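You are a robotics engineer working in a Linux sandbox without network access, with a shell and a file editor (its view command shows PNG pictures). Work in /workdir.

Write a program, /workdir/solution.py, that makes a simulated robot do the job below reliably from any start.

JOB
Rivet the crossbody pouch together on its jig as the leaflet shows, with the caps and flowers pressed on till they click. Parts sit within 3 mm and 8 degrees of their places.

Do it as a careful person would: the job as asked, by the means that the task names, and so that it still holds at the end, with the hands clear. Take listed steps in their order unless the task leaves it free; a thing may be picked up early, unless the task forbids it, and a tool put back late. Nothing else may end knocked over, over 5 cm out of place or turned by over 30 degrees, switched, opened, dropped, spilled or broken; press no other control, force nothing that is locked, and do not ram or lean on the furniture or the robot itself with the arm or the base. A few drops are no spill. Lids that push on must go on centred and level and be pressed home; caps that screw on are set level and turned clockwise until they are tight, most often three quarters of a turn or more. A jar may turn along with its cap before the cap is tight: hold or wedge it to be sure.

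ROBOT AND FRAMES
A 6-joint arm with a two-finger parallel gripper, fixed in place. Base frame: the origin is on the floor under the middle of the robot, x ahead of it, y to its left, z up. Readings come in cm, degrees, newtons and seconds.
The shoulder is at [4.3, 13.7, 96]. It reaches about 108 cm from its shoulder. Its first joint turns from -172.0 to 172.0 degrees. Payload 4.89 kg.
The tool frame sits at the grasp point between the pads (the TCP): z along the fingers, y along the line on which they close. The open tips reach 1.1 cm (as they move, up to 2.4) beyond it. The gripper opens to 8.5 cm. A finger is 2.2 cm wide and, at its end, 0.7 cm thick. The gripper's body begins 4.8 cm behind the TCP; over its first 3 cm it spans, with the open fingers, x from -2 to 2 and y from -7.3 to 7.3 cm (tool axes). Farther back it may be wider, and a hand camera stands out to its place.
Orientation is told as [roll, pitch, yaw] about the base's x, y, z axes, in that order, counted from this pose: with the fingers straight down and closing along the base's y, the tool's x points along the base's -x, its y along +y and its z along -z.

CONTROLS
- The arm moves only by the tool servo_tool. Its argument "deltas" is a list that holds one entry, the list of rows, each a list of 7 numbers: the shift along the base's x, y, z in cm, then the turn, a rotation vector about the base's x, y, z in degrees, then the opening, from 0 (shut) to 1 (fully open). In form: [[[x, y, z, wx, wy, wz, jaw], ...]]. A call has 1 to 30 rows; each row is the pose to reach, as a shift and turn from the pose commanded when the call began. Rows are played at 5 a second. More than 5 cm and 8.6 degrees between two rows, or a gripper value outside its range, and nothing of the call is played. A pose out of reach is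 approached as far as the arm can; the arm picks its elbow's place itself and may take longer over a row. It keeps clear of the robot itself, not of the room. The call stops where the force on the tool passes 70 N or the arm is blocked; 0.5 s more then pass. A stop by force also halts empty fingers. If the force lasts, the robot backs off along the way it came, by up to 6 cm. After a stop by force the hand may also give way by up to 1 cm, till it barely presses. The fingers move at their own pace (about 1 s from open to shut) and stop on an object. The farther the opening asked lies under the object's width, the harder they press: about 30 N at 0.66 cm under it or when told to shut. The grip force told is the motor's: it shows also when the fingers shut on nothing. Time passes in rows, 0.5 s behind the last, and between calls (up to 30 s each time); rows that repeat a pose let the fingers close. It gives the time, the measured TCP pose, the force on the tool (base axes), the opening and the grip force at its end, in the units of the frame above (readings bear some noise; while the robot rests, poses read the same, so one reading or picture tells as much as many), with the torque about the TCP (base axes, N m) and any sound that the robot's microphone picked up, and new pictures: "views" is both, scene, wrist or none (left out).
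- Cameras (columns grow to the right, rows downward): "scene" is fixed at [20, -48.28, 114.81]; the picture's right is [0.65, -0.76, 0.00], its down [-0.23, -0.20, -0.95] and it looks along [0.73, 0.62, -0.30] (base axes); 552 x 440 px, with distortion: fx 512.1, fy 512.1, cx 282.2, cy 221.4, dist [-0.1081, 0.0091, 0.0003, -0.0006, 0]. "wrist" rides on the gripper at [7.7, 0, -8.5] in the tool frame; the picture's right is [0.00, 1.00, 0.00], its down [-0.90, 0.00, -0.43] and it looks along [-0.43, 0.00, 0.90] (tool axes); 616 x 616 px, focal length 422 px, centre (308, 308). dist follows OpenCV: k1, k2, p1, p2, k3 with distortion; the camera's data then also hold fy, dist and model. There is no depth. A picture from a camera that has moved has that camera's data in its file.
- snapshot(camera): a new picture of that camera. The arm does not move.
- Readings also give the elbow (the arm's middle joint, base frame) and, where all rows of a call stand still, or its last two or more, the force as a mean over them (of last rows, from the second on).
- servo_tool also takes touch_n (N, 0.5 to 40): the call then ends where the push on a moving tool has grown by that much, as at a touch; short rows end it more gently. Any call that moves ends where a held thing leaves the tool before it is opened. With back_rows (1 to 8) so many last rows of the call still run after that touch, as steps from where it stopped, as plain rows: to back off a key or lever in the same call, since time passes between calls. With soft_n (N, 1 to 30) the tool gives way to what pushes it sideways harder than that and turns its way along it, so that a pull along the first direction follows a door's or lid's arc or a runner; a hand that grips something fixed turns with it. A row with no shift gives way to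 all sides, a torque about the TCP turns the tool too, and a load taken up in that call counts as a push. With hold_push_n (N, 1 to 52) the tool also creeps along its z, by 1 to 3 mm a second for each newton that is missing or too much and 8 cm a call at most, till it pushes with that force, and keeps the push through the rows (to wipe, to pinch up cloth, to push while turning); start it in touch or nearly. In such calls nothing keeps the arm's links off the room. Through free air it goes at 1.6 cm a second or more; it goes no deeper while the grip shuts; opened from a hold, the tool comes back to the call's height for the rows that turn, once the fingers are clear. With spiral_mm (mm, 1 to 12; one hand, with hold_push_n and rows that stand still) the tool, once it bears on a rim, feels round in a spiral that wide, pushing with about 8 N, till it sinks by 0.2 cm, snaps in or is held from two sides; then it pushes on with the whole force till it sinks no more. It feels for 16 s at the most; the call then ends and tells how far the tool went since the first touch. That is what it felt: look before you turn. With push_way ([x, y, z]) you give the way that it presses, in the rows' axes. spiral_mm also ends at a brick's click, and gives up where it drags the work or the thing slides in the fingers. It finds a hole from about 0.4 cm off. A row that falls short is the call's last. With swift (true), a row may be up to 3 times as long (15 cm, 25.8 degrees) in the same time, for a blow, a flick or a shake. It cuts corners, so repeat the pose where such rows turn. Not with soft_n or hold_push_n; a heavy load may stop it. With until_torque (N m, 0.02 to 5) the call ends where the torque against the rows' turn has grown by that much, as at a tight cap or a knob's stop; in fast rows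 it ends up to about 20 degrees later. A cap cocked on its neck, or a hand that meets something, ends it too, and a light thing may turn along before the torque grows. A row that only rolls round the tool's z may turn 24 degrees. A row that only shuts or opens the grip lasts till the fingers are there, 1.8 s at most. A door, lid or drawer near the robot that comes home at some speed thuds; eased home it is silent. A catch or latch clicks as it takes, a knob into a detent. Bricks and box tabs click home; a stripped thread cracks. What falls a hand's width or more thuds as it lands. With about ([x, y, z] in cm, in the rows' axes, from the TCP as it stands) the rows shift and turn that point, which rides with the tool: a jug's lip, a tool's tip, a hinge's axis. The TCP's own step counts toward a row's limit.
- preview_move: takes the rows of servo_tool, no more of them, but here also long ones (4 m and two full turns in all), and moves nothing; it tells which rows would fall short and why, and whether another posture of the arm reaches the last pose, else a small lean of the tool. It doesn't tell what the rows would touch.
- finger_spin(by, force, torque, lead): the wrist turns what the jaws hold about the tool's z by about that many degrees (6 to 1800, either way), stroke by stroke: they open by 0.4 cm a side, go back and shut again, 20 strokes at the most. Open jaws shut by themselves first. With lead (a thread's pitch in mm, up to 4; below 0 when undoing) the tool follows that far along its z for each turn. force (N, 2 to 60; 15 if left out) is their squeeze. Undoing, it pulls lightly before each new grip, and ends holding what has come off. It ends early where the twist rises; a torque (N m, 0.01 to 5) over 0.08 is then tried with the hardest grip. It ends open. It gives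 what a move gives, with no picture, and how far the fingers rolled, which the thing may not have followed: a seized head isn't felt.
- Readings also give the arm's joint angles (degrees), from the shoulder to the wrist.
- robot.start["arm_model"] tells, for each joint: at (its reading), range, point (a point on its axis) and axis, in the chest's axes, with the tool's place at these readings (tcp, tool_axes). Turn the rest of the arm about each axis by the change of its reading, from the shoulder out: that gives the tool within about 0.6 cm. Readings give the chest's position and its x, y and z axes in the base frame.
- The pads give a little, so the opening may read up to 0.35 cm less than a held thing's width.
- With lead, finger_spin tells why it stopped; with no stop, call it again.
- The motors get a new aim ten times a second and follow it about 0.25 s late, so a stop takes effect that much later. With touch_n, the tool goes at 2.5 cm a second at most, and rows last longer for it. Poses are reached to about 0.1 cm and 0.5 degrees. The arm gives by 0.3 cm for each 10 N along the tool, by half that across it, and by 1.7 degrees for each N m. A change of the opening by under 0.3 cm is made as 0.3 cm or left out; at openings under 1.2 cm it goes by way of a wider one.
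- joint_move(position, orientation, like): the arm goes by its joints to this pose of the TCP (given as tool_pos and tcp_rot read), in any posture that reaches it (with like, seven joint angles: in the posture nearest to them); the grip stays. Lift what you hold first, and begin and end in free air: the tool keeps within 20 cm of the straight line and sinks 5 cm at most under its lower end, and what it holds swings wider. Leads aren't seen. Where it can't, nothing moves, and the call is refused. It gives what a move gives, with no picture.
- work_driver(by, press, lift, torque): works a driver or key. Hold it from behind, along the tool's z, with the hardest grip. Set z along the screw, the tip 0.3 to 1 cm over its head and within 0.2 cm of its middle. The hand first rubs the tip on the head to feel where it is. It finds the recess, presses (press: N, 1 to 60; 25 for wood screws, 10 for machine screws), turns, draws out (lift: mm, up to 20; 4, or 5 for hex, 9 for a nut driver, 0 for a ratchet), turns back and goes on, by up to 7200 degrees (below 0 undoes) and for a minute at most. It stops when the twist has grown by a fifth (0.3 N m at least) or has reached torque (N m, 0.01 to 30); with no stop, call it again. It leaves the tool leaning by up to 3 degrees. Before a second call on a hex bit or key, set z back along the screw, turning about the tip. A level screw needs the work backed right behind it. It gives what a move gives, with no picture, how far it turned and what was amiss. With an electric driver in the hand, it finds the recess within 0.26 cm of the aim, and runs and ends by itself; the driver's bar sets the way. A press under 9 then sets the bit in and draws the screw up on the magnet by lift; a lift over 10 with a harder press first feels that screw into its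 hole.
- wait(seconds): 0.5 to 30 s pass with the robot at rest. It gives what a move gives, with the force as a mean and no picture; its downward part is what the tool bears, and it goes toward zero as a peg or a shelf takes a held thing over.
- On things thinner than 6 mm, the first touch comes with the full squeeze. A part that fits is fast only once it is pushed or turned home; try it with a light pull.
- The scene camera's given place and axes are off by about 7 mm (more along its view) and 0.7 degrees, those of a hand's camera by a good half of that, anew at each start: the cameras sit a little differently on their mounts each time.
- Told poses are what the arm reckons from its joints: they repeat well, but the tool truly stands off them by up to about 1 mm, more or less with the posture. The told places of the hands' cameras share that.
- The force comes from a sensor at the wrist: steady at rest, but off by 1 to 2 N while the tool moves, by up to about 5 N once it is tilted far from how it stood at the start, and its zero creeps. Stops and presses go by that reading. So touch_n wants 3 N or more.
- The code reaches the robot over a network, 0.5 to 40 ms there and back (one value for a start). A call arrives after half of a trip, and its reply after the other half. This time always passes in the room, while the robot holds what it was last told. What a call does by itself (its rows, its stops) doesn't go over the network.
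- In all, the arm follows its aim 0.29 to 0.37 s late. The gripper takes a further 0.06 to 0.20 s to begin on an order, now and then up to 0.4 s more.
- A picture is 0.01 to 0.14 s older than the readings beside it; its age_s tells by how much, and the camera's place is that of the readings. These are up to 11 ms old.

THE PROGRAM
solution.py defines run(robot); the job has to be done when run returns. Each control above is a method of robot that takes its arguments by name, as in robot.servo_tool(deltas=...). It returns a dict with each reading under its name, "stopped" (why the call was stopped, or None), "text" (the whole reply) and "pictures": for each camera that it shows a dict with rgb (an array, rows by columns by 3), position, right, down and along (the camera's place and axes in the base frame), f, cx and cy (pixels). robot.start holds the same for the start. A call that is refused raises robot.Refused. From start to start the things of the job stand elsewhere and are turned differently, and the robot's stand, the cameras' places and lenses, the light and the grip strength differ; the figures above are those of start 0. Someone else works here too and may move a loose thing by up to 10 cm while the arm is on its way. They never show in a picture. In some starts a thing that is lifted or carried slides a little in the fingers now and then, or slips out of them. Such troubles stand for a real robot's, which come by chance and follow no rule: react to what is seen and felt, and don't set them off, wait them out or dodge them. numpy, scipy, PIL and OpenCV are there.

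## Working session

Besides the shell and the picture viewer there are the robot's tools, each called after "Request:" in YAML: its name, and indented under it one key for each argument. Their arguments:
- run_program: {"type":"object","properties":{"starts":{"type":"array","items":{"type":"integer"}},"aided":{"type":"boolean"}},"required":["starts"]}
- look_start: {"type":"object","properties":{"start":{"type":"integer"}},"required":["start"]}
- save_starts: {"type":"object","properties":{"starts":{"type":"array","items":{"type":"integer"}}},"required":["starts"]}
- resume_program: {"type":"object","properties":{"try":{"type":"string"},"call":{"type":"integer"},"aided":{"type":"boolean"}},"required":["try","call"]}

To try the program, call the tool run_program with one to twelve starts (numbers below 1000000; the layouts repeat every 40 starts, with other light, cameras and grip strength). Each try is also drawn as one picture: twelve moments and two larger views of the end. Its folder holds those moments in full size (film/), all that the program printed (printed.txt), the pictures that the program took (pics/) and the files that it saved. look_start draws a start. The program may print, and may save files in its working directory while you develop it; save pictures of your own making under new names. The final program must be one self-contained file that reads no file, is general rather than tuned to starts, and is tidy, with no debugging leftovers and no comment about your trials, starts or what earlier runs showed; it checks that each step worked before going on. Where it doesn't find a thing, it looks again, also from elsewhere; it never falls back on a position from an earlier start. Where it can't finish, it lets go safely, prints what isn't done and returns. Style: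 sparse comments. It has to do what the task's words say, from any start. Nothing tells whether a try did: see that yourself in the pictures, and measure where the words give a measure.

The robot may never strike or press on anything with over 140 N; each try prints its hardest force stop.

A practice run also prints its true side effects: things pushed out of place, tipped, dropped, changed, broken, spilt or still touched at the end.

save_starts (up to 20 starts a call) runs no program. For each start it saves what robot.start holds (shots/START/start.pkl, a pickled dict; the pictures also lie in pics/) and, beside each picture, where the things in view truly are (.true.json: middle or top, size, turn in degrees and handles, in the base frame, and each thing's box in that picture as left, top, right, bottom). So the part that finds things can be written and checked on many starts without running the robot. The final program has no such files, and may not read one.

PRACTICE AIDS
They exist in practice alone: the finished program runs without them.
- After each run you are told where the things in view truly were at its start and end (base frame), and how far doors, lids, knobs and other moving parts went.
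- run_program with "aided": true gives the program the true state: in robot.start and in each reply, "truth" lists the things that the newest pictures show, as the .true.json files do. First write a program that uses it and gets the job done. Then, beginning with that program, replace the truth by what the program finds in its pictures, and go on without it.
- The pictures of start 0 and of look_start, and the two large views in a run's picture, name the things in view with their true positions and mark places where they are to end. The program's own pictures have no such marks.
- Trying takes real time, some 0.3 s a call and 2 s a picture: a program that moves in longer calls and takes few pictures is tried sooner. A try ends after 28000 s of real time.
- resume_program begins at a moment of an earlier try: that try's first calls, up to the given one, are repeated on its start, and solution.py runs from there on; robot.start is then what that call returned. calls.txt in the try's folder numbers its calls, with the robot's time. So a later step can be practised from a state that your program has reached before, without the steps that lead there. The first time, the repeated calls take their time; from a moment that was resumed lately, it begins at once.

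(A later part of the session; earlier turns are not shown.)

```bash
cd /workdir && ls && cat build.py dev_tail.py && cat src/a_geom.py src/b_shapes.py
```

```text
an0.py
an1.py
an2.py
an3.py
an4.py
an5.py
an6.py
build.py
dev_tail.py
lib0.py
lib1.py
mont.py
off.py
pics
reach.py
runs
shots
solution.py
src
start0
tools_list.py
import glob,sys
src=''.join(open(f).read() for f in sorted(glob.glob('/workdir/src/*.py')))
if 'final' in sys.argv: src=''.join(l for l in src.splitlines(True) if '#DEV' not in l)
else: src+=open('/workdir/dev_tail.py').read()
compile(src,'s','exec'); open('/workdir/solution.py','w').write(src)


import pickle as _pk, os as _os
np.set_printoptions(precision=2, suppress=True, linewidth=200)
_n = [0]
_calls = [0]
def log_view(job, view):
    _n[0] += 1
    pic = {k: v for k, v in view.picture.items() if k != "rgb"}
    ok, png = cv2.imencode(".png", np.asarray(view.picture["rgb"]))
    _pk.dump(dict(pic=pic, png=png, tool=(view.tool.t, view.tool.R), mount=(job.mount.t, job.mount.R), opening=view.opening,
                  balance=job.balance, jig=job.jig and (job.jig.t, job.jig.R), seated=[(p.name, q.t, q.R) for p, q in job.seated]), open(f"v{_n[0]:03d}.pkl", "wb"))
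def log_call(arm, pose):
    r = arm.reply
    extra = [l for l in r["text"].split("\n") if not l.startswith(("time", "tool_pos", "tcp_rot", "contact_f", "mean f", "moment", "gripper_w", "grasp_f", "joint a", "elbow", "joints allow", "chest", "pictures"))]
    if extra:
        print("   !", r["time"], [e[:110] for e in extra], arm.force)
def log_fit(tag, f, ref):
    print(f"{tag} v{_n[0]} {f.part.name}", f.pose.t, "d", f.pose(f.part.centre) - ref(f.part.centre), turn_of(f.pose.R @ ref.R.T), f.shares[:3], f.counts[:3])
"""Rivets the crossbody pouch together on its jig, in the leaflet's order. Units: cm, degrees, N."""
import functools
import itertools

import cv2
import numpy as np
from scipy.optimize import least_squares
from scipy.spatial.transform import Rotation

UP = np.array([0.0, 0.0, 1.0])
TOOL_DOWN = np.diag([-1.0, 1.0, -1.0])


def turn(vector):
    return Rotation.from_rotvec(np.array(vector, float), degrees=True).as_matrix()


def turn_of(matrix):
    return Rotation.from_matrix(matrix).as_rotvec(degrees=True)


def wrap(angle, period=360.0):
    return (angle + period / 2) % period - period / 2


def heading(vector):
    return float(np.degrees(np.arctan2(vector[1], vector[0])))


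def apart(a, b):
    return float(np.hypot(a[0] - b[0], a[1] - b[1]))


def leaning(yaw, lean):
    """Tool axes with the fingertips swung out from straight down by lean, toward yaw."""
    return turn([0, 0, yaw]) @ turn([0, -lean, 0]) @ TOOL_DOWN


class Pose:
    def __init__(self, t=(0, 0, 0), R=None, yaw=0.0):
        self.t = np.array(t, float)
        self.R = turn([0, 0, yaw]) if R is None else R

    def __call__(self, points):
        return np.asarray(points, float) @ self.R.T + self.t

    def __mul__(self, other):
        return Pose(self(other.t), self.R @ other.R)

    def inverse(self):
        return Pose(-self.R.T @ self.t, self.R.T)

    def shifted(self, by):
        return Pose(self.t + by, self.R)

    def raised(self, by):
        return self.shifted(UP * by)

    def turned(self, R, about):
        return Pose(R @ (self.t - about) + about, R @ self.R)

    @property
    def yaw(self):
        return heading(self.R[:, 0])

    @property
    def slant(self):
        return float(np.degrees(np.arccos(np.clip(self.R[2, 2], -1, 1))))


# Shapes are unions of convex point sets. The jig's x runs from its near sockets to the far ones.

def circle(radius, z, centre=(0, 0), n=24):
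    a = np.linspace(0, 2 * np.pi, n, endpoint=False)
    return np.c_[centre[0] + radius * np.cos(a), centre[1] + radius * np.sin(a), np.full(n, z)]


def lathe(profile, centre=(0, 0)):
    return np.vstack([circle(r, z, centre) for r, z in profile])


def box(xs, ys, zs):
    return np.array(list(itertools.product(xs, ys, zs)), float)


def prism(outline, *heights):
    return np.vstack([np.c_[outline[:, :2], np.full(len(outline), z)] for z in heights])


def rounded(x0, x1, half, near, far):
    """Outline of a rectangle whose near and far corners are rounded by these radii."""
    a = np.radians(np.linspace(0, 90, 7))
    side = np.vstack([np.c_[x0 + near * (1 - np.cos(a)), half - near * (1 - np.sin(a))],
                      np.c_[x1 - far * (1 - np.cos(a)), half - far * (1 - np.sin(a))]])
    return np.vstack([side, side * [1, -1]])


class Edge:
    """An outline across which a colour measure drops. With through, it is seen through a hole."""

    def __init__(self, measure, pieces, cover=(), through=False):
        self.measure, self.pieces, self.cover, self.through = measure, list(pieces), list(cover), through


class Part:
    def __init__(self, name, edges, centre, radius, height):
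        self.name, self.edges = name, edges
        self.centre, self.radius, self.height = np.array(centre, float), radius, height


SOCKETS = [np.array([u, v, 0.0]) for u in (13.5, 9.5, 0.0) for v in (4.4, -4.4)]
SOCKET_DEPTH = 0.3
RING_RADIUS = 0.78
SHEET = 0.2
MAT_UNDER_JIG = 0.93
TABLE_UNDER_JIG = 1.4
JIG_PLATE = (-2.8, 20.2, 9.9)
REST_CENTRE = np.array([13.5, 7.6, 0.5])

POST_HEAD = lathe([(0.42, 0.0), (0.6, 0.2), (0.6, 0.31)])
POST_STEM = lathe([(0.24, 0.3), (0.24, 1.52), (0.14, 1.73)])
POST = Part("rivet post", [Edge("gold", [POST_HEAD, POST_STEM])], (0, 0, 0.8), 0.6, 1.73)
CAP_BODY = lathe([(0.585, 0.02), (0.585, 0.71), (0.53, 0.82), (0.35, 0.92), (0.1, 0.95)])
CAP = Part("rivet cap", [Edge("gold", [CAP_BODY])], (0, 0, 0.45), 0.6, 0.95)

PETALS = [lathe([(0.545, 0.45), (0.545, 0.86)], c) for c in circle(1.045, 0, n=12)[1::2]]
BUTTON = lathe([(0.58, 0.86), (0.58, 1.12)])
FLOWER_BODY = PETALS + [lathe([(0.95, 0.45), (0.95, 0.86)])]
YELLOW = Part("yellow flower", [Edge("gold", FLOWER_BODY, [BUTTON])], (0, 0, 0.7), 1.55, 1.2)
PINK = Part("pink flower", [Edge("magenta", FLOWER_BODY, [BUTTON])], (0, 0, 0.7), 1.55, 1.2)
STUDS = {YELLOW: np.array([4.8, -1.9, SHEET]), PINK: np.array([3.0, 1.6, SHEET])}

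# A tab's x runs from its hole to its ring.
TAB_STRAP = prism(rounded(-0.83, 3.3, 0.89, 0.2, 0.0), 0, SHEET)
TAB_FOLD = np.vstack([box((2.85 - half, 2.85 + half), (-0.89, 0.89), (z,))
                      for half, z in ((0.48, 0.0), (0.48, 0.7), (0.39, 0.91), (0.18, 1.0))])
RING_PATH = np.array([(2.85, 1.25, 0.5)] + [(3.48 + 1.27 * np.sin(a), 1.25 * np.cos(a), 0.5)
                                           for a in np.linspace(0, np.pi, 9)] + [(2.85, -1.25, 0.5)])
RING_WIRE = 0.185 * np.vstack([circle(np.cos(a), np.sin(a), n=8) for a in np.radians([-75, -35, 0, 35, 75])])
TAB_RING = [np.vstack([a + RING_WIRE, b + RING_WIRE])
            for a, b in zip(RING_PATH, np.roll(RING_PATH, -1, axis=0))]
TAB_HOLE = [circle(0.35, 0), circle(0.35, SHEET)]
TAB = Part("strap tab", [Edge("dark", [TAB_STRAP, TAB_FOLD], TAB_RING[:-1]),
                         Edge("gold", TAB_RING[:-1], [TAB_FOLD, TAB_RING[-1]]),
                         Edge("light", TAB_HOLE, through=True)], (2.05, 0, 0.3), 3.0, 1.05)


def panel(name, length, knob, corner):
    holes = [s for s in SOCKETS if s[0] < length]
    knob_body = lathe([(0.75, SHEET), (0.79, 0.45), (0.79, 1.16), (0.65, 1.34)], (knob, 0))
    bores = [[circle(0.34, 0, h), circle(0.34, SHEET, h)] for h in holes]
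    face = prism(rounded(0.11, length - 1.01, 4.19, 0.0, max(corner - 1.0, 0.0)), SHEET)
    rim = prism(rounded(-0.9, length, 5.2, 0.8, corner), 0, SHEET)
    edges = [Edge("white", [face], [knob_body] + [b[1] for b in bores]), Edge("dark", [rim], [knob_body]),
             Edge("brown", [knob_body])] + [Edge("light", b, [face], through=True) for b in bores]
    part = Part(name, edges, (knob, 0, 0.7), 0.8, 1.33)
    part.length, part.holes, part.face, part.rim = length, holes, face, rim
    return part


BACK = panel("back panel", 18.3, 16.3, 4.05)
TALL = panel("tall pocket", 14.5, 12.1, 0.0)
SHORT = panel("short pocket", 10.5, 8.1, 0.0)
PANELS = [BACK, TALL, SHORT]

FULL_OPENING = 8.5
PAD_HALF = 1.1


def tip_reach(opening):
    """How far the fingertips stand beyond the tool's centre point."""
    return float(np.sqrt(5.7 ** 2 - (opening / 2 - 0.65) ** 2) - 3.3)


def finger_shapes(opening):
    y, z = opening / 2, tip_reach(opening)
    pad = box((-PAD_HALF, PAD_HALF), (y, y + 0.65), (z - 3.8, z))
    back = np.vstack([box((-0.8, 0.8), (y + 0.3, y + 1.35), (z - 0.55,)),
                      box((-0.8, 0.8), (y + 0.3, y + 1.7), (z - 3.8,))])
    links = np.vstack([box((-1.3, 1.3), (y + 0.1, y + 1.6), (z - 3.8,)), box((-0.8, 0.8), (y + 3.4,), (z - 3.8,)),
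                       box((-2.0, 2.0), (0.3, 7.3), (-6.5,))])
    return [piece * [1, side, 1] for piece in (pad, back, links) for side in (1, -1)]
```

```bash
cd /workdir && cat src/c_vision.py src/d_find.py
```

```text
class View:
    """A wrist picture, with the camera placed from the tool's pose and the mount."""

    def __init__(self, picture, tool, mount, opening, balance):
        self.picture, self.tool, self.opening = picture, tool, opening
        self.camera = tool * mount
        self.focal = np.array([picture["f"], picture.get("fy", picture["f"])], float)
        self.middle = np.array([picture["cx"], picture["cy"]], float) - 0.5
        rgb = np.asarray(picture["rgb"], np.float32)
        if picture.get("dist") is not None:
            K = np.array([[self.focal[0], 0, self.middle[0]], [0, self.focal[1], self.middle[1]], [0, 0, 1]])
            rgb = cv2.undistort(rgb, K, np.array(picture["dist"], float))
        self.rgb = cv2.GaussianBlur(rgb, (0, 0), 0.7) * np.float32(balance)
        self.measures = {}

    def local(self, points):
        return (np.asarray(points, float) - self.camera.t) @ self.camera.R

    def project(self, points):
        q = self.local(points)
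        return q[..., :2] / np.maximum(q[..., 2:], 0.3) * self.focal + self.middle

    def on_plane(self, pixels, z):
        flat = (np.asarray(pixels, float) - self.middle) / self.focal
        rays = np.concatenate([flat, np.ones_like(flat[..., :1])], axis=-1) @ self.camera.R.T
        return self.camera.t + rays * (z - self.camera.t[2]) / np.minimum(rays[..., 2:], -0.02)

    def scale(self, point):
        return self.focal[0] / max(self.local(point)[2], 1.0)

    def draw(self, pieces, pose):
        mask = np.zeros(self.rgb.shape[:2], np.uint8)
        for piece in pieces:
            hull = cv2.convexHull(np.int32(self.project(pose(piece)) * 16))
            cv2.fillConvexPoly(mask, hull, 1, shift=4)
        return mask

    def free(self):
        hidden = cv2.dilate(self.draw(finger_shapes(self.opening), self.tool), np.ones((5, 5), np.uint8))
        hidden[:2] = hidden[-2:] = hidden[:, :2] = hidden[:, -2:] = 1
        return np.float32(1 - hidden)

    def __getitem__(self, name):
        if name not in self.measures:
            r, g, b = cv2.split(self.rgb)
            self.measures[name] = np.float32({
                "gold": lambda: ((r + g) / 2 - b) / ((r + g) / 2 + b + 20),
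                "brown": lambda: (r - b) / (r + b + 20),
                "red": lambda: (r - np.maximum(g, b)) / (r + 20),
                "green": lambda: (g - r) / (g + r + 20),
                "blue": lambda: (b - g) / (b + g + 20),
                "magenta": lambda: (r + b - 2 * g) / (r + g + b + 30),
                "white": lambda: np.minimum(np.minimum(r, g), b) / 255,
                "light": lambda: np.sqrt(g / 255),
                "dark": lambda: -np.sqrt(g / 255),
            }[name]())
        return self.measures[name]

    @staticmethod
    def sample(image, pixels):
        pixels = np.float32(pixels)
        grid = pixels.reshape(-1, pixels.shape[-2] if pixels.ndim > 2 else 1, 2)
        if not grid.size:
            return np.zeros(pixels.shape[:-1], np.float32)
        return cv2.remap(image, grid, None, cv2.INTER_LINEAR).reshape(pixels.shape[:-1])

    def blobs(self, mask, z, least, most):
        """Connected regions with an area between least and most (cm2), as pixel arrays."""
        count, labels, stats, centres = cv2.connectedComponentsWithStats(np.uint8(mask & (self.free > 0)))
        for i in np.flatnonzero(stats[1:, 4] >= 8) + 1:
            spot = self.on_plane(centres[i], z)
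            if least <= stats[i, 4] / self.scale(spot) ** 2 <= most and apart(spot, self.camera.t) < 60:
                x, y, w, h = stats[i, :4]
                yield np.argwhere(labels[y:y + h, x:x + w] == i)[:, ::-1] + [x, y]


def hull_of(view, pose, piece):
    """Corners (in the piece's frame and in pixels) and outward normals of a piece's silhouette."""
    pixels = view.project(pose(piece))
    order = cv2.convexHull(np.float32(pixels), returnPoints=False)[:, 0]
    corners = pixels[order]
    sides = np.roll(corners, -1, axis=0) - corners
    lengths = np.maximum(np.linalg.norm(sides, axis=1), 1e-6)
    normals = sides[:, ::-1] * [1, -1] / lengths[:, None]
    normals *= np.sign(np.sum(normals * (corners - corners.mean(0))))
    return piece[order], corners, normals, lengths


def outline(view, pose, edge):
    """Visible points of an edge, in the part's frame, with their outward normals in the picture."""
    hulls = [hull_of(view, pose, piece) for piece in edge.pieces + edge.cover]
    points, normals = [np.zeros((0, 3))], [np.zeros((0, 2))]
    for k, (corners, _, outward, lengths) in enumerate(hulls[:len(edge.pieces)]):
        ends = np.cumsum(np.minimum(lengths, 900))
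        along = np.arange(0.5, ends[-1], max(1.5, ends[-1] / 500))
        side = np.searchsorted(ends, along)
        share = ((ends[side] - along) / np.minimum(lengths, 900)[side])[:, None]
        spots = corners[side] * share + np.roll(corners, -1, axis=0)[side] * (1 - share)
        pixels = view.project(pose(spots))
        keep = (view.sample(view.free, pixels) > 0.99) & (view.local(pose(spots))[:, 2] > 1.5)
        for j, (_, others, facing, _) in enumerate(hulls):
            if j != k:
                outside = (pixels @ facing.T - np.sum(others * facing, axis=1)).max(axis=1)
                if j >= len(edge.pieces):
                    keep &= outside > 1.5
                else:
                    keep &= outside < 0.1 if edge.through else outside > 0.2
        points.append(spots[keep])
        normals.append(outward[side][keep])
    return np.vstack(points), np.vstack(normals)


def find_drops(view, measure, pixels, normals, reach):
    """Offset along each normal at which the measure drops most, and by how much."""
    steps = np.arange(-reach - 1.5, reach + 1.51, 0.5)
    profile = view.sample(view[measure], pixels[:, None] + steps[:, None] * normals[:, None])
    drop, steps = profile[:, :-4] - profile[:, 4:], steps[2:-2]
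    best = np.argmax(drop[:, 1:-1] * np.exp(-0.4 * (steps[1:-1] / reach) ** 2), axis=1) + 1
    before, at, after = (drop[np.arange(len(best)), best + k] for k in (-1, 0, 1))
    bend = np.maximum(2 * at - before - after, 1e-4)
    return steps[best] + 0.5 * np.clip(0.5 * (after - before) / bend, -1, 1), at


class Fit:
    def __init__(self, part, pose, shares, counts):
        self.part, self.pose, self.shares, self.counts = part, pose, shares, counts
        self.share = shares[0]
        self.place = pose(part.centre)


FLAT = (0.5, 0.5, 0.01, 0.02, 0.02, 8.0)
ROUND = (0.5, 0.5, 0.01, 0.02, 0.02, 0.02)


def fit(view, part, guess, spread, reach=0.5, axes=None, edges=None):
    """Refines a pose on the part's edges. spread is the doubt in it: shifts and turns along axes."""
    edges = edges or part.edges
    axes = np.kron(np.eye(2), np.eye(3) if axes is None else axes)
    prior = np.zeros((6 + len(edges),) * 2)
    prior[:6, :6] = axes @ np.diag(1 / np.square(spread)) @ axes.T
    prior[6:, 6:] = np.eye(len(edges)) / 0.3 ** 2
    pose, bias = guess, np.zeros(len(edges))
    widest = float(np.clip(reach * view.scale(guess(part.centre)), 3, 30))
    for width in [widest, widest, *np.geomspace(widest, 2.0, 4)[1:]]:
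        pivot = pose(part.centre)
        rows, gaps, groups, seen = [], [], [], []
        for k, edge in enumerate(edges):
            points, normals = outline(view, pose, edge)
            world = pose(points)
            gap, drop = find_drops(view, edge.measure, view.project(world), normals, round(2 * width) / 2)
            q, n = view.local(world), normals * view.focal
            pull = np.c_[n, -np.sum(n * q[:, :2], axis=1) / q[:, 2]] / q[:, 2:] @ view.camera.R.T
            rows.append(np.c_[pull, np.radians(np.cross(world - pivot, pull)), np.tile(np.eye(len(edges))[k], (len(q), 1))])
            gaps.append(gap - bias[k])
            groups.append(np.full(len(q), k))
            seen.append(np.clip((drop - 0.02) / 0.05, 0, 1))
        rows, gaps, groups, seen = np.vstack(rows), *map(np.concatenate, (gaps, groups, seen))
        off = np.r_[pivot - guess(part.centre), turn_of(pose.R @ guess.R.T), bias]
        step = np.zeros(len(off))
        for soft in np.geomspace(width / 1.5, max(width / 5, 0.5), 5):
            weight = seen / (1 + ((gaps - rows @ step) / soft) ** 2) ** 2
            step = np.linalg.solve(rows.T @ (rows * weight[:, None]) + prior, rows.T @ (weight * gaps) - prior @ off)
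        pose, bias = pose.turned(turn(step[3:6]), pivot).shifted(step[:3]), bias + step[6:]
    good = (np.abs(gaps - rows @ step) < 1.0) & (seen > 0.4)
    counts = np.bincount(groups, minlength=len(edges))
    result = Fit(part, pose, np.bincount(groups, good, len(edges)) / np.maximum(counts, 1), counts)
    result.bias = bias  #DEV
    return result


def find_rings(view, z):
    """Pixels of the middles of the whole red socket rings in a view."""
    r, g, b = cv2.split(view.rgb)
    strength = np.clip(r - np.maximum(g, b) - 8, 0, None)
    mask = cv2.dilate(np.uint8((view["red"] > 0.13) & (view["gold"] < 0.27) & (view["magenta"] > 0.1)), np.ones((3, 3)))
    found = []
    for pixels in view.blobs(mask > 0, z, 0.15, 3.0):
        spots, weight = view.on_plane(pixels, z)[:, :2], strength[pixels[:, 1], pixels[:, 0]] + 1e-3
        root = np.sqrt(weight)
        *centre, rest = np.linalg.lstsq(np.c_[2 * spots, np.ones(len(spots))] * root[:, None],
                                        np.sum(spots ** 2, axis=1) * root, rcond=None)[0]
        radius = np.sqrt(max(rest + np.dot(centre, centre), 0))
        away = spots - centre
        scatter = np.sqrt(np.average((np.linalg.norm(away, axis=1) - radius) ** 2, weights=weight))
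        sectors = np.histogram(np.arctan2(away[:, 1], away[:, 0]), 12, (-np.pi, np.pi))[0]
        if abs(radius / RING_RADIUS - 1) < 0.25 and scatter < 0.12 and np.count_nonzero(sectors) >= 11:
            found.append(view.project([*centre, z]))
    return found


def find_jig(view):
    """The jig's pose from its two lilac rests, borne out by the red rings before them."""
    depth = view.camera.t[2] - 30
    lilac = (view["magenta"] > 0.06) & (view["blue"] > 0.04) & (view["white"] > 0.3)
    rests = [(p.mean(axis=0), len(p)) for p in view.blobs(lilac, depth, 2, 60)]
    best, most = None, 3.5
    for (a, size_a), (b, size_b) in itertools.permutations(rests, 2):
        z = view.camera.t[2] - 30 * 2 * REST_CENTRE[1] / apart(view.on_plane(a, depth), view.on_plane(b, depth))
        left, right = view.on_plane(a, z), view.on_plane(b, z)
        if not all(5 < n / view.scale(p) ** 2 < 18 for n, p in ((size_a, left), (size_b, right))):
            continue
        jig = Pose((left + right) / 2, yaw=heading(left - right) - 90) * Pose(-REST_CENTRE * [1, 0, 1])
        near = np.vstack([circle(r, 0) for r in np.arange(0.3, 1.4, 0.1)])
        redness = [view.sample(view["red"], view.project(jig(s + near))) for s in SOCKETS]
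        rings = sum(np.percentile(r, 93) - np.median(r) > 0.025 for r in redness)
        if rings > most:
            best, most = jig, rings
    return best


def overlap(view, found, pixels):
    """Intersection over union of a fitted silhouette and a region of the picture."""
    region = np.zeros(view.free.shape, np.uint8)
    region[pixels[:, 1], pixels[:, 0]] = 1
    cv2.drawContours(region, cv2.findContours(region, cv2.RETR_EXTERNAL, cv2.CHAIN_APPROX_SIMPLE)[0], -1, 1, -1)
    shape = view.draw(found.part.edges[0].pieces, found.pose) * np.uint8(view.free)
    return np.count_nonzero(shape & region) / max(np.count_nonzero(shape | region), 1)


def stood_at(view, part, pixels, z, yaw=0.0):
    middle = view.on_plane(pixels.mean(axis=0), z + 0.45 * part.height)
    return Pose([middle[0], middle[1], z], yaw=yaw)


def find_rivet(view, pixels, z):
    fits = [fit(view, part, stood_at(view, part, pixels, z), ROUND, 0.4) for part in (POST, CAP)]
    scores = [overlap(view, f, pixels) for f in fits]
    best = int(np.argmax(scores))
    fits[best].score = scores  #DEV
    return fits[best] if scores[best] > 0.62 and fits[best].share > 0.55 else None


def find_flower(view, part, pixels, z):
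    fits = [fit(view, part, stood_at(view, part, pixels, z, yaw), FLAT, 0.4) for yaw in (0, 20, -20)]
    best = max(fits, key=lambda f: f.share)
    return best if best.share > 0.6 and overlap(view, best, pixels) > 0.65 else None


def navy(view):
    return np.float32((view["blue"] > 0.0) & (view["light"] < 0.68))


def find_tab(view, pixels, z):
    """Searches round a piece of gold ring for the navy strap that belongs to it."""
    ring = np.vstack([RING_PATH[1:-1], (RING_PATH[1:-2] + RING_PATH[2:-1]) / 2])
    strap = box((-0.6, 0.7, 1.4, 2.0, 2.8), (-0.6, 0.6), (SHEET,))
    beside = np.vstack([box((0.0, 1.0), (-1.4, 1.4), (0,)), [(-1.3, 0, 0)]])
    middle = view.on_plane(pixels.mean(axis=0), z + 0.5) - UP * 0.5
    shifts = box(np.arange(-1.2, 1.3, 0.2), np.arange(-1.2, 1.3, 0.2), (0,))
    gold, dark = cv2.GaussianBlur(np.float32(view["gold"] > 0.35), (0, 0), 1.0), navy(view)
    best, most = None, 1.1
    for yaw in range(0, 360, 8):
        pose = Pose(middle, yaw=yaw) * Pose((-4.0, 0, 0))
        score = sum(weight * view.sample(image, view.project(pose(points) + shifts[:, None])).mean(axis=1)
                    for weight, image, points in ((1, gold, ring), (1, dark, strap), (-0.3, dark, beside)))
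        if score.max() > most:
            best, most = pose.shifted(shifts[np.argmax(score)]), score.max()
    found = best and fit(view, TAB, best, FLAT, 0.3)
    return found if found and found.share > 0.5 and found.shares[1] > 0.4 else None


def find_panel(view, pixels, z):
    """Tells a panel by the size of its white face; its knob shows which way it lies."""
    centre, size, angle = cv2.minAreaRect(np.float32(view.on_plane(pixels, z + SHEET)[:, :2]))
    fits = []
    for part, quarter in itertools.product(PANELS, range(4)):
        length, width = size[quarter % 2], size[1 - quarter % 2]
        if abs(width / 8.4 - 1) < 0.17 and abs(length / (part.length - 1.1) - 1) < 0.17:
            pose = Pose([*centre, z], yaw=angle + 90 * quarter) * Pose((0.45 - part.length / 2, 0, 0))
            knob = view.sample(view["brown"], view.project(pose(part.centre + circle(0.4, 0))))
            if np.mean(knob > 0.2) > 0.3:
                fits.append(fit(view, part, pose, (1.0, 1.0, 0.3, 2.0, 2.0, 5.0), 0.9))
    best = max(fits, key=lambda f: f.share + f.shares[2], default=None)
    return best if best and best.share > 0.7 and best.shares[2] > 0.4 else None


def find_parts(view, ground):
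    """All the parts that stand whole in a view. ground gives the height under a region, or None."""
    found = []

    def regions(mask, least, most):
        for pixels in view.blobs(cv2.morphologyEx(np.uint8(mask), cv2.MORPH_CLOSE, np.ones((3, 3))) > 0,
                                 ground(view, None), least, most):
            z = ground(view, pixels)
            if z is not None and not any(apart(view.on_plane(pixels.mean(axis=0), z + 0.5), f.place)
                                         < f.part.radius for f in found if f):
                yield pixels, z, len(pixels) / view.scale(view.on_plane(pixels.mean(axis=0), z)) ** 2

    for level in (0.45, 0.3, 0.6):
        found += [find_panel(view, pixels, z) for pixels, z, _ in regions(view["white"] > level, 25, 170)]
        found = [f for i, f in enumerate(found) if f and not any(g and apart(f.place, g.place) < 2 for g in found[:i])]
    for pixels, z, _ in regions((view["magenta"] > 0.1) & (view["red"] > 0.12), 2.5, 12):
        found.append(find_flower(view, PINK, pixels, z))
    for pixels, z, area in regions(view["gold"] > 0.42, 0.25, 12):
        if area > 3.0:
            found.append(find_flower(view, YELLOW, pixels, z))
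        else:
            found.append(find_rivet(view, pixels, z) or find_tab(view, pixels, z))
    return [f for f in found if f]
```

```bash
cd /workdir && cat src/e_arm.py src/f_job.py; cat off.py mont.py
```

```text
class Unfinished(Exception):
    pass


class Arm:
    """Moves the tool through poses and keeps the newest readings."""

    def __init__(self, robot):
        self.robot = robot
        self.read(robot.start)
        self.aim, self.jaw = self.tool, min(self.opening, FULL_OPENING)
        model = robot.start["arm_model"]
        points = np.array(model["point"]) + robot.start["chest position"]
        across, tool_z = np.array(model["axis"][1]), self.tool.R[:, 2]

        def gap(a, b):
            return np.linalg.norm(np.cross(a - b, across))

        self.base = points[0]
        self.stretch = gap(points[3], points[1]) + gap(points[4], points[3])
        self.hand = np.dot(self.tool.t - points[5], tool_z)
        wrist = self.tool.t - self.hand * tool_z
        self.side, self.crank = np.dot(wrist - self.base, across), gap(wrist, points[4])

    def read(self, reply):
        self.reply = reply
        self.tool = Pose(reply["tool_pos"], Rotation.from_euler("xyz", reply["tcp_rot"], degrees=True).as_matrix() @ TOOL_DOWN)
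        self.opening = reply["gripper_width"]
        self.force = np.array(reply.get("mean force", reply["contact_force"]), float)

    def bearing(self, pose):
        """Direction of the arm's plane with the tool at a pose."""
        wrist = pose.t - self.hand * pose.R[:, 2] - self.base
        return heading(wrist) - np.degrees(np.arcsin(np.clip(self.side / np.hypot(*wrist[:2]), -1, 1)))

    def slack(self, pose):
        """How much farther the arm could stretch with the tool at a pose."""
        across = turn([0, 0, self.bearing(pose)])[:, 1]
        crank = np.cross(pose.R[:, 2], across)
        end = pose.t - self.hand * pose.R[:, 2] - self.crank * crank / np.linalg.norm(crank) - self.side * across
        return self.stretch - np.linalg.norm(end - self.base)

    def wrist_turn(self, pose):
        return wrap(heading(pose.R[:, 1]) - 90 - self.bearing(pose))

    def reaches(self, pose, slack=0.4):
        return self.slack(pose) > slack and abs(self.wrist_turn(pose)) < 171

    def drawn_in(self, pose):
        while self.slack(pose) < 0.8:
            pose = pose.shifted(turn([0, 0, self.bearing(pose)]) @ [-0.5, 0, 0])
        return pose

    def between(self, a, b, step):
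        """Poses from a to b, turning the way round that the wrist allows."""
        swing = self.wrist_turn(b) + self.bearing(b) - self.wrist_turn(a) - self.bearing(a)
        rest = turn_of(turn([0, 0, -swing]) @ b.R @ a.R.T)
        count = int(np.ceil(max(np.linalg.norm(b.t - a.t) / step, (abs(swing) + np.linalg.norm(rest)) / 7.5, 1e-3)))
        return [Pose(a.t + (b.t - a.t) * s, turn([0, 0, swing * s]) @ turn(rest * s) @ a.R)
                for s in np.arange(1, count + 1) / count]

    def play(self, poses, opening=None, look=False, **options):
        """Plays poses as rows. Returns whether the last one was reached without a stop."""
        self.jaw = self.jaw if opening is None else opening
        for first in range(0, len(poses), 22):
            chunk = poses[first:first + 22]
            rows = [[*map(float, p.t - self.aim.t), *map(float, turn_of(p.R @ self.aim.R.T)),
                     float(self.jaw / FULL_OPENING)] for p in chunk]
            views = "wrist" if look and first + 22 >= len(poses) else "none"
            self.read(self.robot.servo_tool(deltas=[rows], views=views, **options))
            log_call(self, chunk[-1])  #DEV
            if self.reply["stopped"] or "out of reach" in self.reply["text"]:
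                self.aim = self.tool
                return False
            self.aim = chunk[-1]
        return True

    def move(self, *way, step=4.0, **options):
        poses = []
        for pose in way:
            poses += self.between(poses[-1] if poses else self.aim, pose, step)
        reached = self.play(poses + poses[-1:], **options)
        if reached and np.linalg.norm(self.tool.t - self.aim.t) < 0.15:
            drift = turn(0.4 * turn_of(self.tool.R @ self.aim.R.T))
            self.aim = Pose(self.aim.t + 0.4 * (self.tool.t - self.aim.t), drift @ self.aim.R)
        return reached

    def settle(self, pose, lever=2.0, within=0.035):
        """Nudges the tool until it reads as at the pose, for a point lever cm from it."""
        for _ in range(4):
            shift, twist = pose.t - self.tool.t, turn_of(pose.R @ self.tool.R.T)
            if np.hypot(*shift[:2]) < within and np.radians(abs(twist[2])) * lever < within \
                    and abs(shift[2]) < 0.1 and np.linalg.norm(twist) < 0.6:
                return
            self.play(self.between(self.aim, Pose(self.aim.t + shift, turn(twist) @ self.aim.R), 1.0))

    def grip(self, opening):
        self.play([self.aim] * 3, opening)


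LEAN = 18.0
CARRY = 3.0


class Grip:
    """Where the pads take a part: low is the height of their lowest corner, ahead how far the
    part's grip point lies beyond that corner, gape the opening before and after."""

    def __init__(self, point, low, ahead, width, gape):
        self.point, self.low, self.ahead, self.width, self.gape = np.array([*point, 0.0]), low, ahead, width, gape

    def tool(self, pose, yaw, lean):
        R = leaning(yaw, lean)
        corner = pose(self.point) + UP * self.low - turn([0, 0, yaw]) @ [self.ahead, 0, 0]
        return Pose(corner - R @ [PAD_HALF, 0, tip_reach(self.width)], R)


GRIPS = {POST: Grip((0, 0), 0.5, 0.5, 0.48, 2.0), CAP: Grip((0, 0), 0.13, 0.45, 1.18, 2.3),
         YELLOW: Grip((0, 0), 0.35, 0.6, 3.0, 4.2), PINK: Grip((0, 0), 0.35, 0.6, 3.0, 4.2),
         TAB: Grip((3.65, 0), 0.28, 0.35, 2.6, 3.7),
         **{p: Grip(p.centre[:2], 0.32, 0.45, 1.58, 3.0) for p in PANELS}}


class Job:
    def __init__(self, robot):
        self.arm = Arm(robot)
        picture = robot.start["pictures"]["wrist"]
        told = Pose(picture["position"], self.axes(picture))
        self.told_mount = self.mount = self.arm.tool.inverse() * told
        self.balance = np.ones(3)
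        self.jig = None
        self.loose = []
        self.seated = []
        self.mats = {}

    @staticmethod
    def axes(picture):
        return Rotation.from_matrix(np.c_[picture["right"], picture["down"], picture["along"]]).as_matrix()

    def view(self):
        arm = self.arm
        picture = arm.reply["pictures"].get("wrist") or arm.robot.snapshot(camera="wrist")["pictures"]["wrist"]
        tool = Pose(arm.tool.t, self.axes(picture) @ self.told_mount.R.T)
        view = View(picture, tool, self.mount, arm.opening, self.balance)
        log_view(self, view)  #DEV
        return view

    def travel(self, goal, hang=0.3, step=4.0, **options):
        """Rises clear of the work, crosses on the robot's side of both ends, and comes down at goal."""
        start, way = self.arm.aim, []

        def clear(pose):
            tip = pose([[x, 0, tip_reach(1.3)] for x in (-PAD_HALF, PAD_HALF)])[:, 2].min()
            return pose.raised(max(0.0, self.jig.t[2] + CARRY + hang - tip))

        way.append(clear(start))
        if abs(goal.t[1] - start.t[1]) > 14 and abs(goal.t[0] - start.t[0]) > 4:
            near, far = sorted((clear(start), clear(goal)), key=lambda p: p.t[0])
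            way.append(self.arm.drawn_in(Pose([near.t[0] + 2, 0.8 * far.t[1] + 0.2 * near.t[1], far.t[2]], far.R)))
        way += [clear(goal), goal]
        way = [p for p, q in zip(way, [start] + way) if p is goal or np.linalg.norm(p.t - q.t) > 0.05]
        if not self.arm.move(*way, step=step, **options):
            raise Unfinished("the arm was stopped on its way")

    def look_at(self, point, height, yaw=0.0, lean=15.0, slope=30.0):
        """A view of a point from height above it, along a line that slopes this far from plumb."""
        R = leaning(yaw, lean)
        camera = point + turn([0, 0, yaw]) @ [-height * np.tan(np.radians(slope)), 0, height]
        self.travel(self.arm.drawn_in(Pose(camera - R @ self.mount.t, R)), opening=FULL_OPENING, look=True)
        return self.view()

    def locate_jig(self):
        arm = self.arm
        level = max(arm.tool.t[2], arm.base[2] + 8)
        for ahead, left in ((62, 15), (62, -10), (62, 40), (48, 15), (48, -20), (48, 45), (62, 5), (62, 28)):
            arm.move(Pose([arm.base[0] + ahead, left, level], leaning(0, 12)), opening=FULL_OPENING, look=True)
            self.jig = find_jig(self.view())
            if self.jig and self.calibrate():
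                return
        raise Unfinished("the jig was not found")

    def calibrate(self):
        """Solves for the camera's mount and the jig's pose from the socket rings, seen from several sides."""
        sights = []
        for u, height, yaw, lean, slope in ((6.5, 17, 0, 12, 30), (5, 16, 65, 14, 33), (5, 16, -65, 14, 33),
                                            (6.5, 13, 0, 32, 48), (5, 14, 0, 0, 20)):
            view = self.look_at(self.jig([u, 0, 0]), height, yaw, lean, slope)
            if not sights:
                plate = view.project(self.jig(box(np.arange(2, 12), np.arange(-2.5, 3), (0,))))
                grey = np.array([np.median(view.sample(c, plate)) for c in cv2.split(view.rgb)])
                self.balance = grey.mean() / grey
                view = self.view()
            for pixel in find_rings(view, self.jig.t[2]):
                gaps = [apart(self.jig(s), view.on_plane(pixel, self.jig.t[2])) for s in SOCKETS]
                if min(gaps) < 1.9:
                    sights.append((view, SOCKETS[np.argmin(gaps)], pixel))
        if len(sights) < 14:
            return False

        def solved(x):
            return self.told_mount * Pose(x[:3], turn(x[3:6])), Pose(x[6:9], yaw=x[9])

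        def misses(x):
            mount, jig = solved(x)
            for view, _, _ in sights:
                view.camera = view.tool * mount
            gaps = [(view.on_plane(pixel, jig.t[2]) - jig(socket))[:2] for view, socket, pixel in sights]
            return np.r_[np.concatenate(gaps), 0.02 * x[:6]]

        result = least_squares(misses, np.r_[np.zeros(6), self.jig.t, self.jig.yaw], loss="soft_l1", f_scale=0.03)
        print("calib", len(sights), result.x, result.fun.std(), self.balance)  #DEV
        if np.median(np.abs(result.fun)) > 0.05:
            return False
        self.mount, self.jig = solved(result.x)
        return True

    def ground(self, view, pixels):
        """Height of what a region of the picture stands on, or None where no part can be."""
        top = self.jig.t[2]
        if pixels is None:
            return top - MAT_UNDER_JIG
        u, v, _ = self.jig.inverse()(view.on_plane(pixels.mean(axis=0), top + 0.5))
        if u > JIG_PLATE[1] + 1:
            return None
        if u > JIG_PLATE[0] and abs(v) < JIG_PLATE[2]:
            return top + SHEET * sum(part in PANELS and abs(v) < 5.2 and -0.9 < u < part.length for part, _ in self.seated)
        spot = view.on_plane(pixels.mean(axis=0), top - 0.5)
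        around = view.project(spot + np.vstack([circle(r, -0.4) for r in ((2, 3) if len(pixels) < 3000 else (7, 8))]))
        wood = np.mean(view.sample(view["brown"], around) > 0.15)
        green = np.mean(view.sample(view["green"], around) > 0.04)
        return top - (TABLE_UNDER_JIG if wood > 0.5 and green < 0.15 else MAT_UNDER_JIG)

    def note(self, view):
        """Updates what lies loose from a view."""
        found = [f for f in find_parts(view, self.ground)
                 if not any(f.part in (part, CAP) and apart(f.place, pose(part.centre)) < 0.6 or
                            f.part is POST and part is CAP and apart(f.place, pose.t) < 1 for part, pose in self.seated)]

        def in_view(f):
            return view.sample(view.free, view.project(f.place + circle(f.part.radius + 0.5, 0))).min() > 0.99

        self.loose = found + [f for f in self.loose if not in_view(f)
                              and not any(g.part is f.part and apart(f.place, g.place) < 1.5 for g in found)]
        print("note", [(f.part.name[:1] + f.part.name.split()[1][:2], *np.round(f.place[:2], 1).tolist()) for f in found])  #DEV

    def survey(self, side):
        """Looks over the tray on one side of the jig."""
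        view = self.look_at(self.mats.get(side, self.jig([1, 29 * side, -1])), 27)
        mats = list(view.blobs(view["green"] > 0.04, self.jig.t[2] - MAT_UNDER_JIG, 60, 1000))
        if mats:
            spots = view.on_plane(np.vstack(mats), self.jig.t[2] - MAT_UNDER_JIG)
            spots = spots[np.sign(self.jig.inverse()(spots)[:, 1]) == side]
            if len(spots):
                self.mats[side] = np.array([*cv2.minAreaRect(np.float32(spots[:, :2]))[0], spots[0, 2]])
        self.note(view)

    def search(self, part):
        """Yields the loose parts of a kind, looking farther afield whenever none is known."""
        home = 1 if part in (BACK, TALL) else -1
        looks = [functools.partial(self.survey, side) for side in (home, home, -home)]
        looks += [lambda u=u, v=v: self.note(self.look_at(self.jig([u, v * home, -1]), 22))
                  for u, v in ((7, 0), (-5, 14), (9, 18), (-5, 38), (9, 38), (-6, -6), (-5, -20), (9, -20))]
        for look in [None] + looks:
            if look:
                look()
            while any(f.part is part for f in self.loose):
                yield [f for f in self.loose if f.part is part]

    def plan(self, found, seat):
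        """Tool poses that take a part and seat it with one grip, leaning no more than the reach needs."""
        part, grip, arm = found.part, GRIPS[found.part], self.arm
        period = 60.0 if part in STUDS else 360.0
        swing = 0.0 if part in (POST, CAP) else wrap(found.pose.yaw - seat.yaw, period)
        pose = Pose(found.pose.t, yaw=seat.yaw + swing) if part not in PANELS else found.pose
        yaws = (0, 12, 24) if part in PANELS else (0,)
        for slack, lean, yaw in itertools.product((0.9, 0.4, 0.1), np.arange(LEAN, 48, 2.0), yaws):
            place = grip.tool(seat, self.jig.yaw + yaw, lean)
            pick = pose * seat.inverse() * place
            if all(arm.reaches(p.raised(up), slack) for p in (pick, place) for up in (0, 3)):
                return pick, pose
        return None

    def take(self, part, seat):
        """Picks up a part of a kind; returns its pose in the tool's frame."""
        arm, grip = self.arm, GRIPS[part]
        for _, candidates in zip(range(8), self.search(part)):
            plans = [(f, self.plan(f, seat)) for f in candidates]
            found, plan = max(plans, key=lambda p: arm.slack(p[1][0]) if p[1] else -1)
            self.loose.remove(found)
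            if not plan:
                continue
            self.travel(plan[0].raised(3.0), opening=grip.gape, look=True)
            view = self.view()
            spread = ROUND if part in (POST, CAP) else (0.5, 0.5, 0.05, 0.5, 0.5, 3) if part in PANELS else FLAT
            close = fit(view, part, found.pose, spread, 0.5)
            log_fit("close", close, found.pose)  #DEV
            plan = close.share > 0.6 and self.plan(close, seat)
            if not plan:
                self.loose = [f for f in self.loose if f.part is not part]
                continue
            pick, pose = plan
            arm.move(pick.raised(1.0), pick, step=0.5, touch_n=6)
            arm.grip(0.0)
            held = arm.tool.inverse() * pose
            held.t[1] -= held(grip.point)[1]
            print("grip", part.name, arm.opening, arm.tool.t - pick.t, arm.force, "lean", round(np.degrees(np.arccos(-pick.R[2, 2]))), arm.reply["joint angles"][3])  #DEV
            if abs(arm.opening - grip.width) < 0.3:
                arm.move(arm.aim.raised(1.5), step=0.6)
                return held
            arm.grip(grip.gape)
            self.loose = [f for f in self.loose if f.part is not part]
        raise Unfinished(f"no {part.name} could be found and picked up")

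    def in_hand(self, part, held):
        view = self.view()
        spread = (0.15, 0.1, 0.08, 1.0, 1.0, 2.0) if part in PANELS else (0.15, 0.04, 0.03, 0.5, 1.0, 1.0)
        found = fit(view, part, view.tool * held, spread, 0.3, turn([0, 0, heading(view.tool.R[:, 1]) - 90]))
        log_fit("hand", found, view.tool * held)  #DEV
        return view.tool.inverse() * found.pose, view

    def bring(self, part, held, seat, hover):
        """Carries the held part to hover over its seat. Returns the tool's pose that would seat it."""
        self.travel((seat * held.inverse()).raised(hover), hang=GRIPS[part].low, step=3.0, look=True)
        held, view = self.in_hand(part, held)
        goal = seat * held.inverse()
        self.arm.settle(goal.raised(hover), part.length if part in PANELS else 4.0)
        return goal

    def let_go(self, part):
        self.arm.grip(GRIPS[part].width + 0.9)
        self.arm.move(self.arm.aim.raised(2.5), step=0.8, look=True)

    def lay(self, part, seat, hover):
        arm = self.arm
        goal = self.bring(part, self.take(part, seat), seat, hover)
        arm.move(arm.aim.raised(goal.t[2] + 0.03 - arm.tool.t[2]), step=0.2, touch_n=5)
        print("laid", part.name, arm.tool.t - goal.t, turn_of(arm.tool.R @ goal.R.T), arm.force)  #DEV
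        self.let_go(part)
        view = self.view()
        log_fit("after", fit(view, part, seat, (0.2, 0.2, 0.1, 1, 1, 2) if part in PANELS else FLAT, 0.3), seat)  #DEV
        self.seated.append((part, seat))

    def press(self, part, seat, hover):
        arm = self.arm
        goal = self.bring(part, self.take(part, seat), seat, hover)
        arm.move(arm.aim.raised(goal.t[2] + 0.6 - arm.tool.t[2]), step=0.2, touch_n=5)
        for i in range(14):
            arm.play([arm.aim.raised(-0.1)] * 2)
            print("  press", part.name, arm.tool.t - goal.t, arm.force, arm.opening, {k: v for k, v in arm.reply.items() if "sound" in k or "hear" in k})
            if arm.force[2] > 30:
                break
        print(arm.reply["text"])
        arm.move(goal)
        self.let_go(part)
        log_fit("after", fit(self.view(), part, seat, (0.03, 0.03, 0.3, 1, 1, 5), 0.3), seat)  #DEV
        self.seated.append((part, seat))

    def work(self):
        self.locate_jig()
        for socket in SOCKETS:
            self.lay(POST, self.jig * Pose(socket - UP * SOCKET_DEPTH), 1.0)
        for layer, part in enumerate(PANELS):
            self.lay(part, self.jig.raised(layer * SHEET), 2.0 - layer * SHEET)
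        for socket in SOCKETS[:2]:
            self.lay(TAB, self.jig * Pose(socket + UP * 2 * SHEET, yaw=90 * np.sign(socket[1])), 1.6)
        for socket in SOCKETS:
            self.press(CAP, self.jig * Pose(socket + UP * 3 * SHEET), 1.8)
        for part, stud in STUDS.items():
            self.press(part, self.jig * Pose(stud + UP * 2 * SHEET), 1.8)
        self.look_at(self.jig([8, 0, 0]), 17)


def run(robot):
    job = Job(robot)
    try:
        job.work()
    except Unfinished as reason:
        print("Not done:", reason)
import pickle,glob,sys
src=''.join(open(f).read() for f in sorted(glob.glob('/workdir/src/**.py')))
exec(src+open('/workdir/dev_tail.py').read())
np.set_printoptions(precision=3,suppress=True,linewidth=170)
def load(p): return pickle.load(open(p,'rb'))
def axes_of(pc):
    u,_,v=np.linalg.svd(np.c_[pc['right'],pc['down'],pc['along']]); return u@v
M0=np.c_[[0,1,0],[-.9028,0,-.4305],[-.4305,0,.9028]]; u,_,v=np.linalg.svd(M0); M0=u@v
def tool_of(pc): return Pose(pc['tool_pos'],axes_of(pc)@M0.T)
def mount_of(x): return Pose(np.array([7.7,0,-8.5])+x[:3],M0@turn(x[3:6]))
def overlay(view,items,centre=None,h=60,n=480,fingers=False):
    uv=view.middle if centre is None else view.project(centre); k=n/(2*h)
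    M=np.array([[-k,0,n/2+k*uv[0]],[0,-k,n/2+k*uv[1]]])
    im=cv2.warpAffine(np.uint8(np.clip(view.picture['rgb'],0,255)),M,(n,n),flags=cv2.INTER_CUBIC)
    for edges,pose in items:
        for e in edges:
            P,N=outline(view,pose,e)
            for q in view.project(pose(P))@M[:,:2].T+M[:,2]: cv2.circle(im,(int(q[0]*8),int(q[1]*8)),5,(255,0,255) if e.measure!='magenta' else (0,255,255),-1,cv2.LINE_AA,3)
    if fingers:
        for p in finger_shapes(view.opening):
            q=hull_of(view,view.tool,p)[1]@M[:,:2].T+M[:,2]; cv2.polylines(im,[np.int32(q*8)],True,(0,255,0),1,cv2.LINE_AA,3)
    return im
def sheet(T,cols,path='/tmp/a.png'):
    while len(T)%cols: T.append(np.zeros_like(T[0]))
    cv2.imwrite(path,np.vstack([np.hstack(T[i:i+cols]) for i in range(0,len(T),cols)])[:,:,::-1])
import sys
from PIL import Image, ImageDraw
# usage: mont.py dir cols size name[:x0,y0,x1,y1] ...
d,cols,S=sys.argv[1],int(sys.argv[2]),int(sys.argv[3]); names=sys.argv[4:]
M=Image.new('RGB',(cols*S,-(-len(names)//cols)*S))
for i,n in enumerate(names):
    n,_,b=n.partition(':'); im=Image.open(f'{d}/{n}.png').convert('RGB')
    if im.size==(616,616): im=im.rotate(180)
    if b: im=im.crop(tuple(map(int,b.split(','))))
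    k=S/max(im.size); im=im.resize((int(im.size[0]*k),int(im.size[1]*k)),Image.LANCZOS); ImageDraw.Draw(im).text((3,3),n,fill=(255,255,0))
    M.paste(im,((i%cols)*S,(i//cols)*S))
M.save('/tmp/a.png')
```

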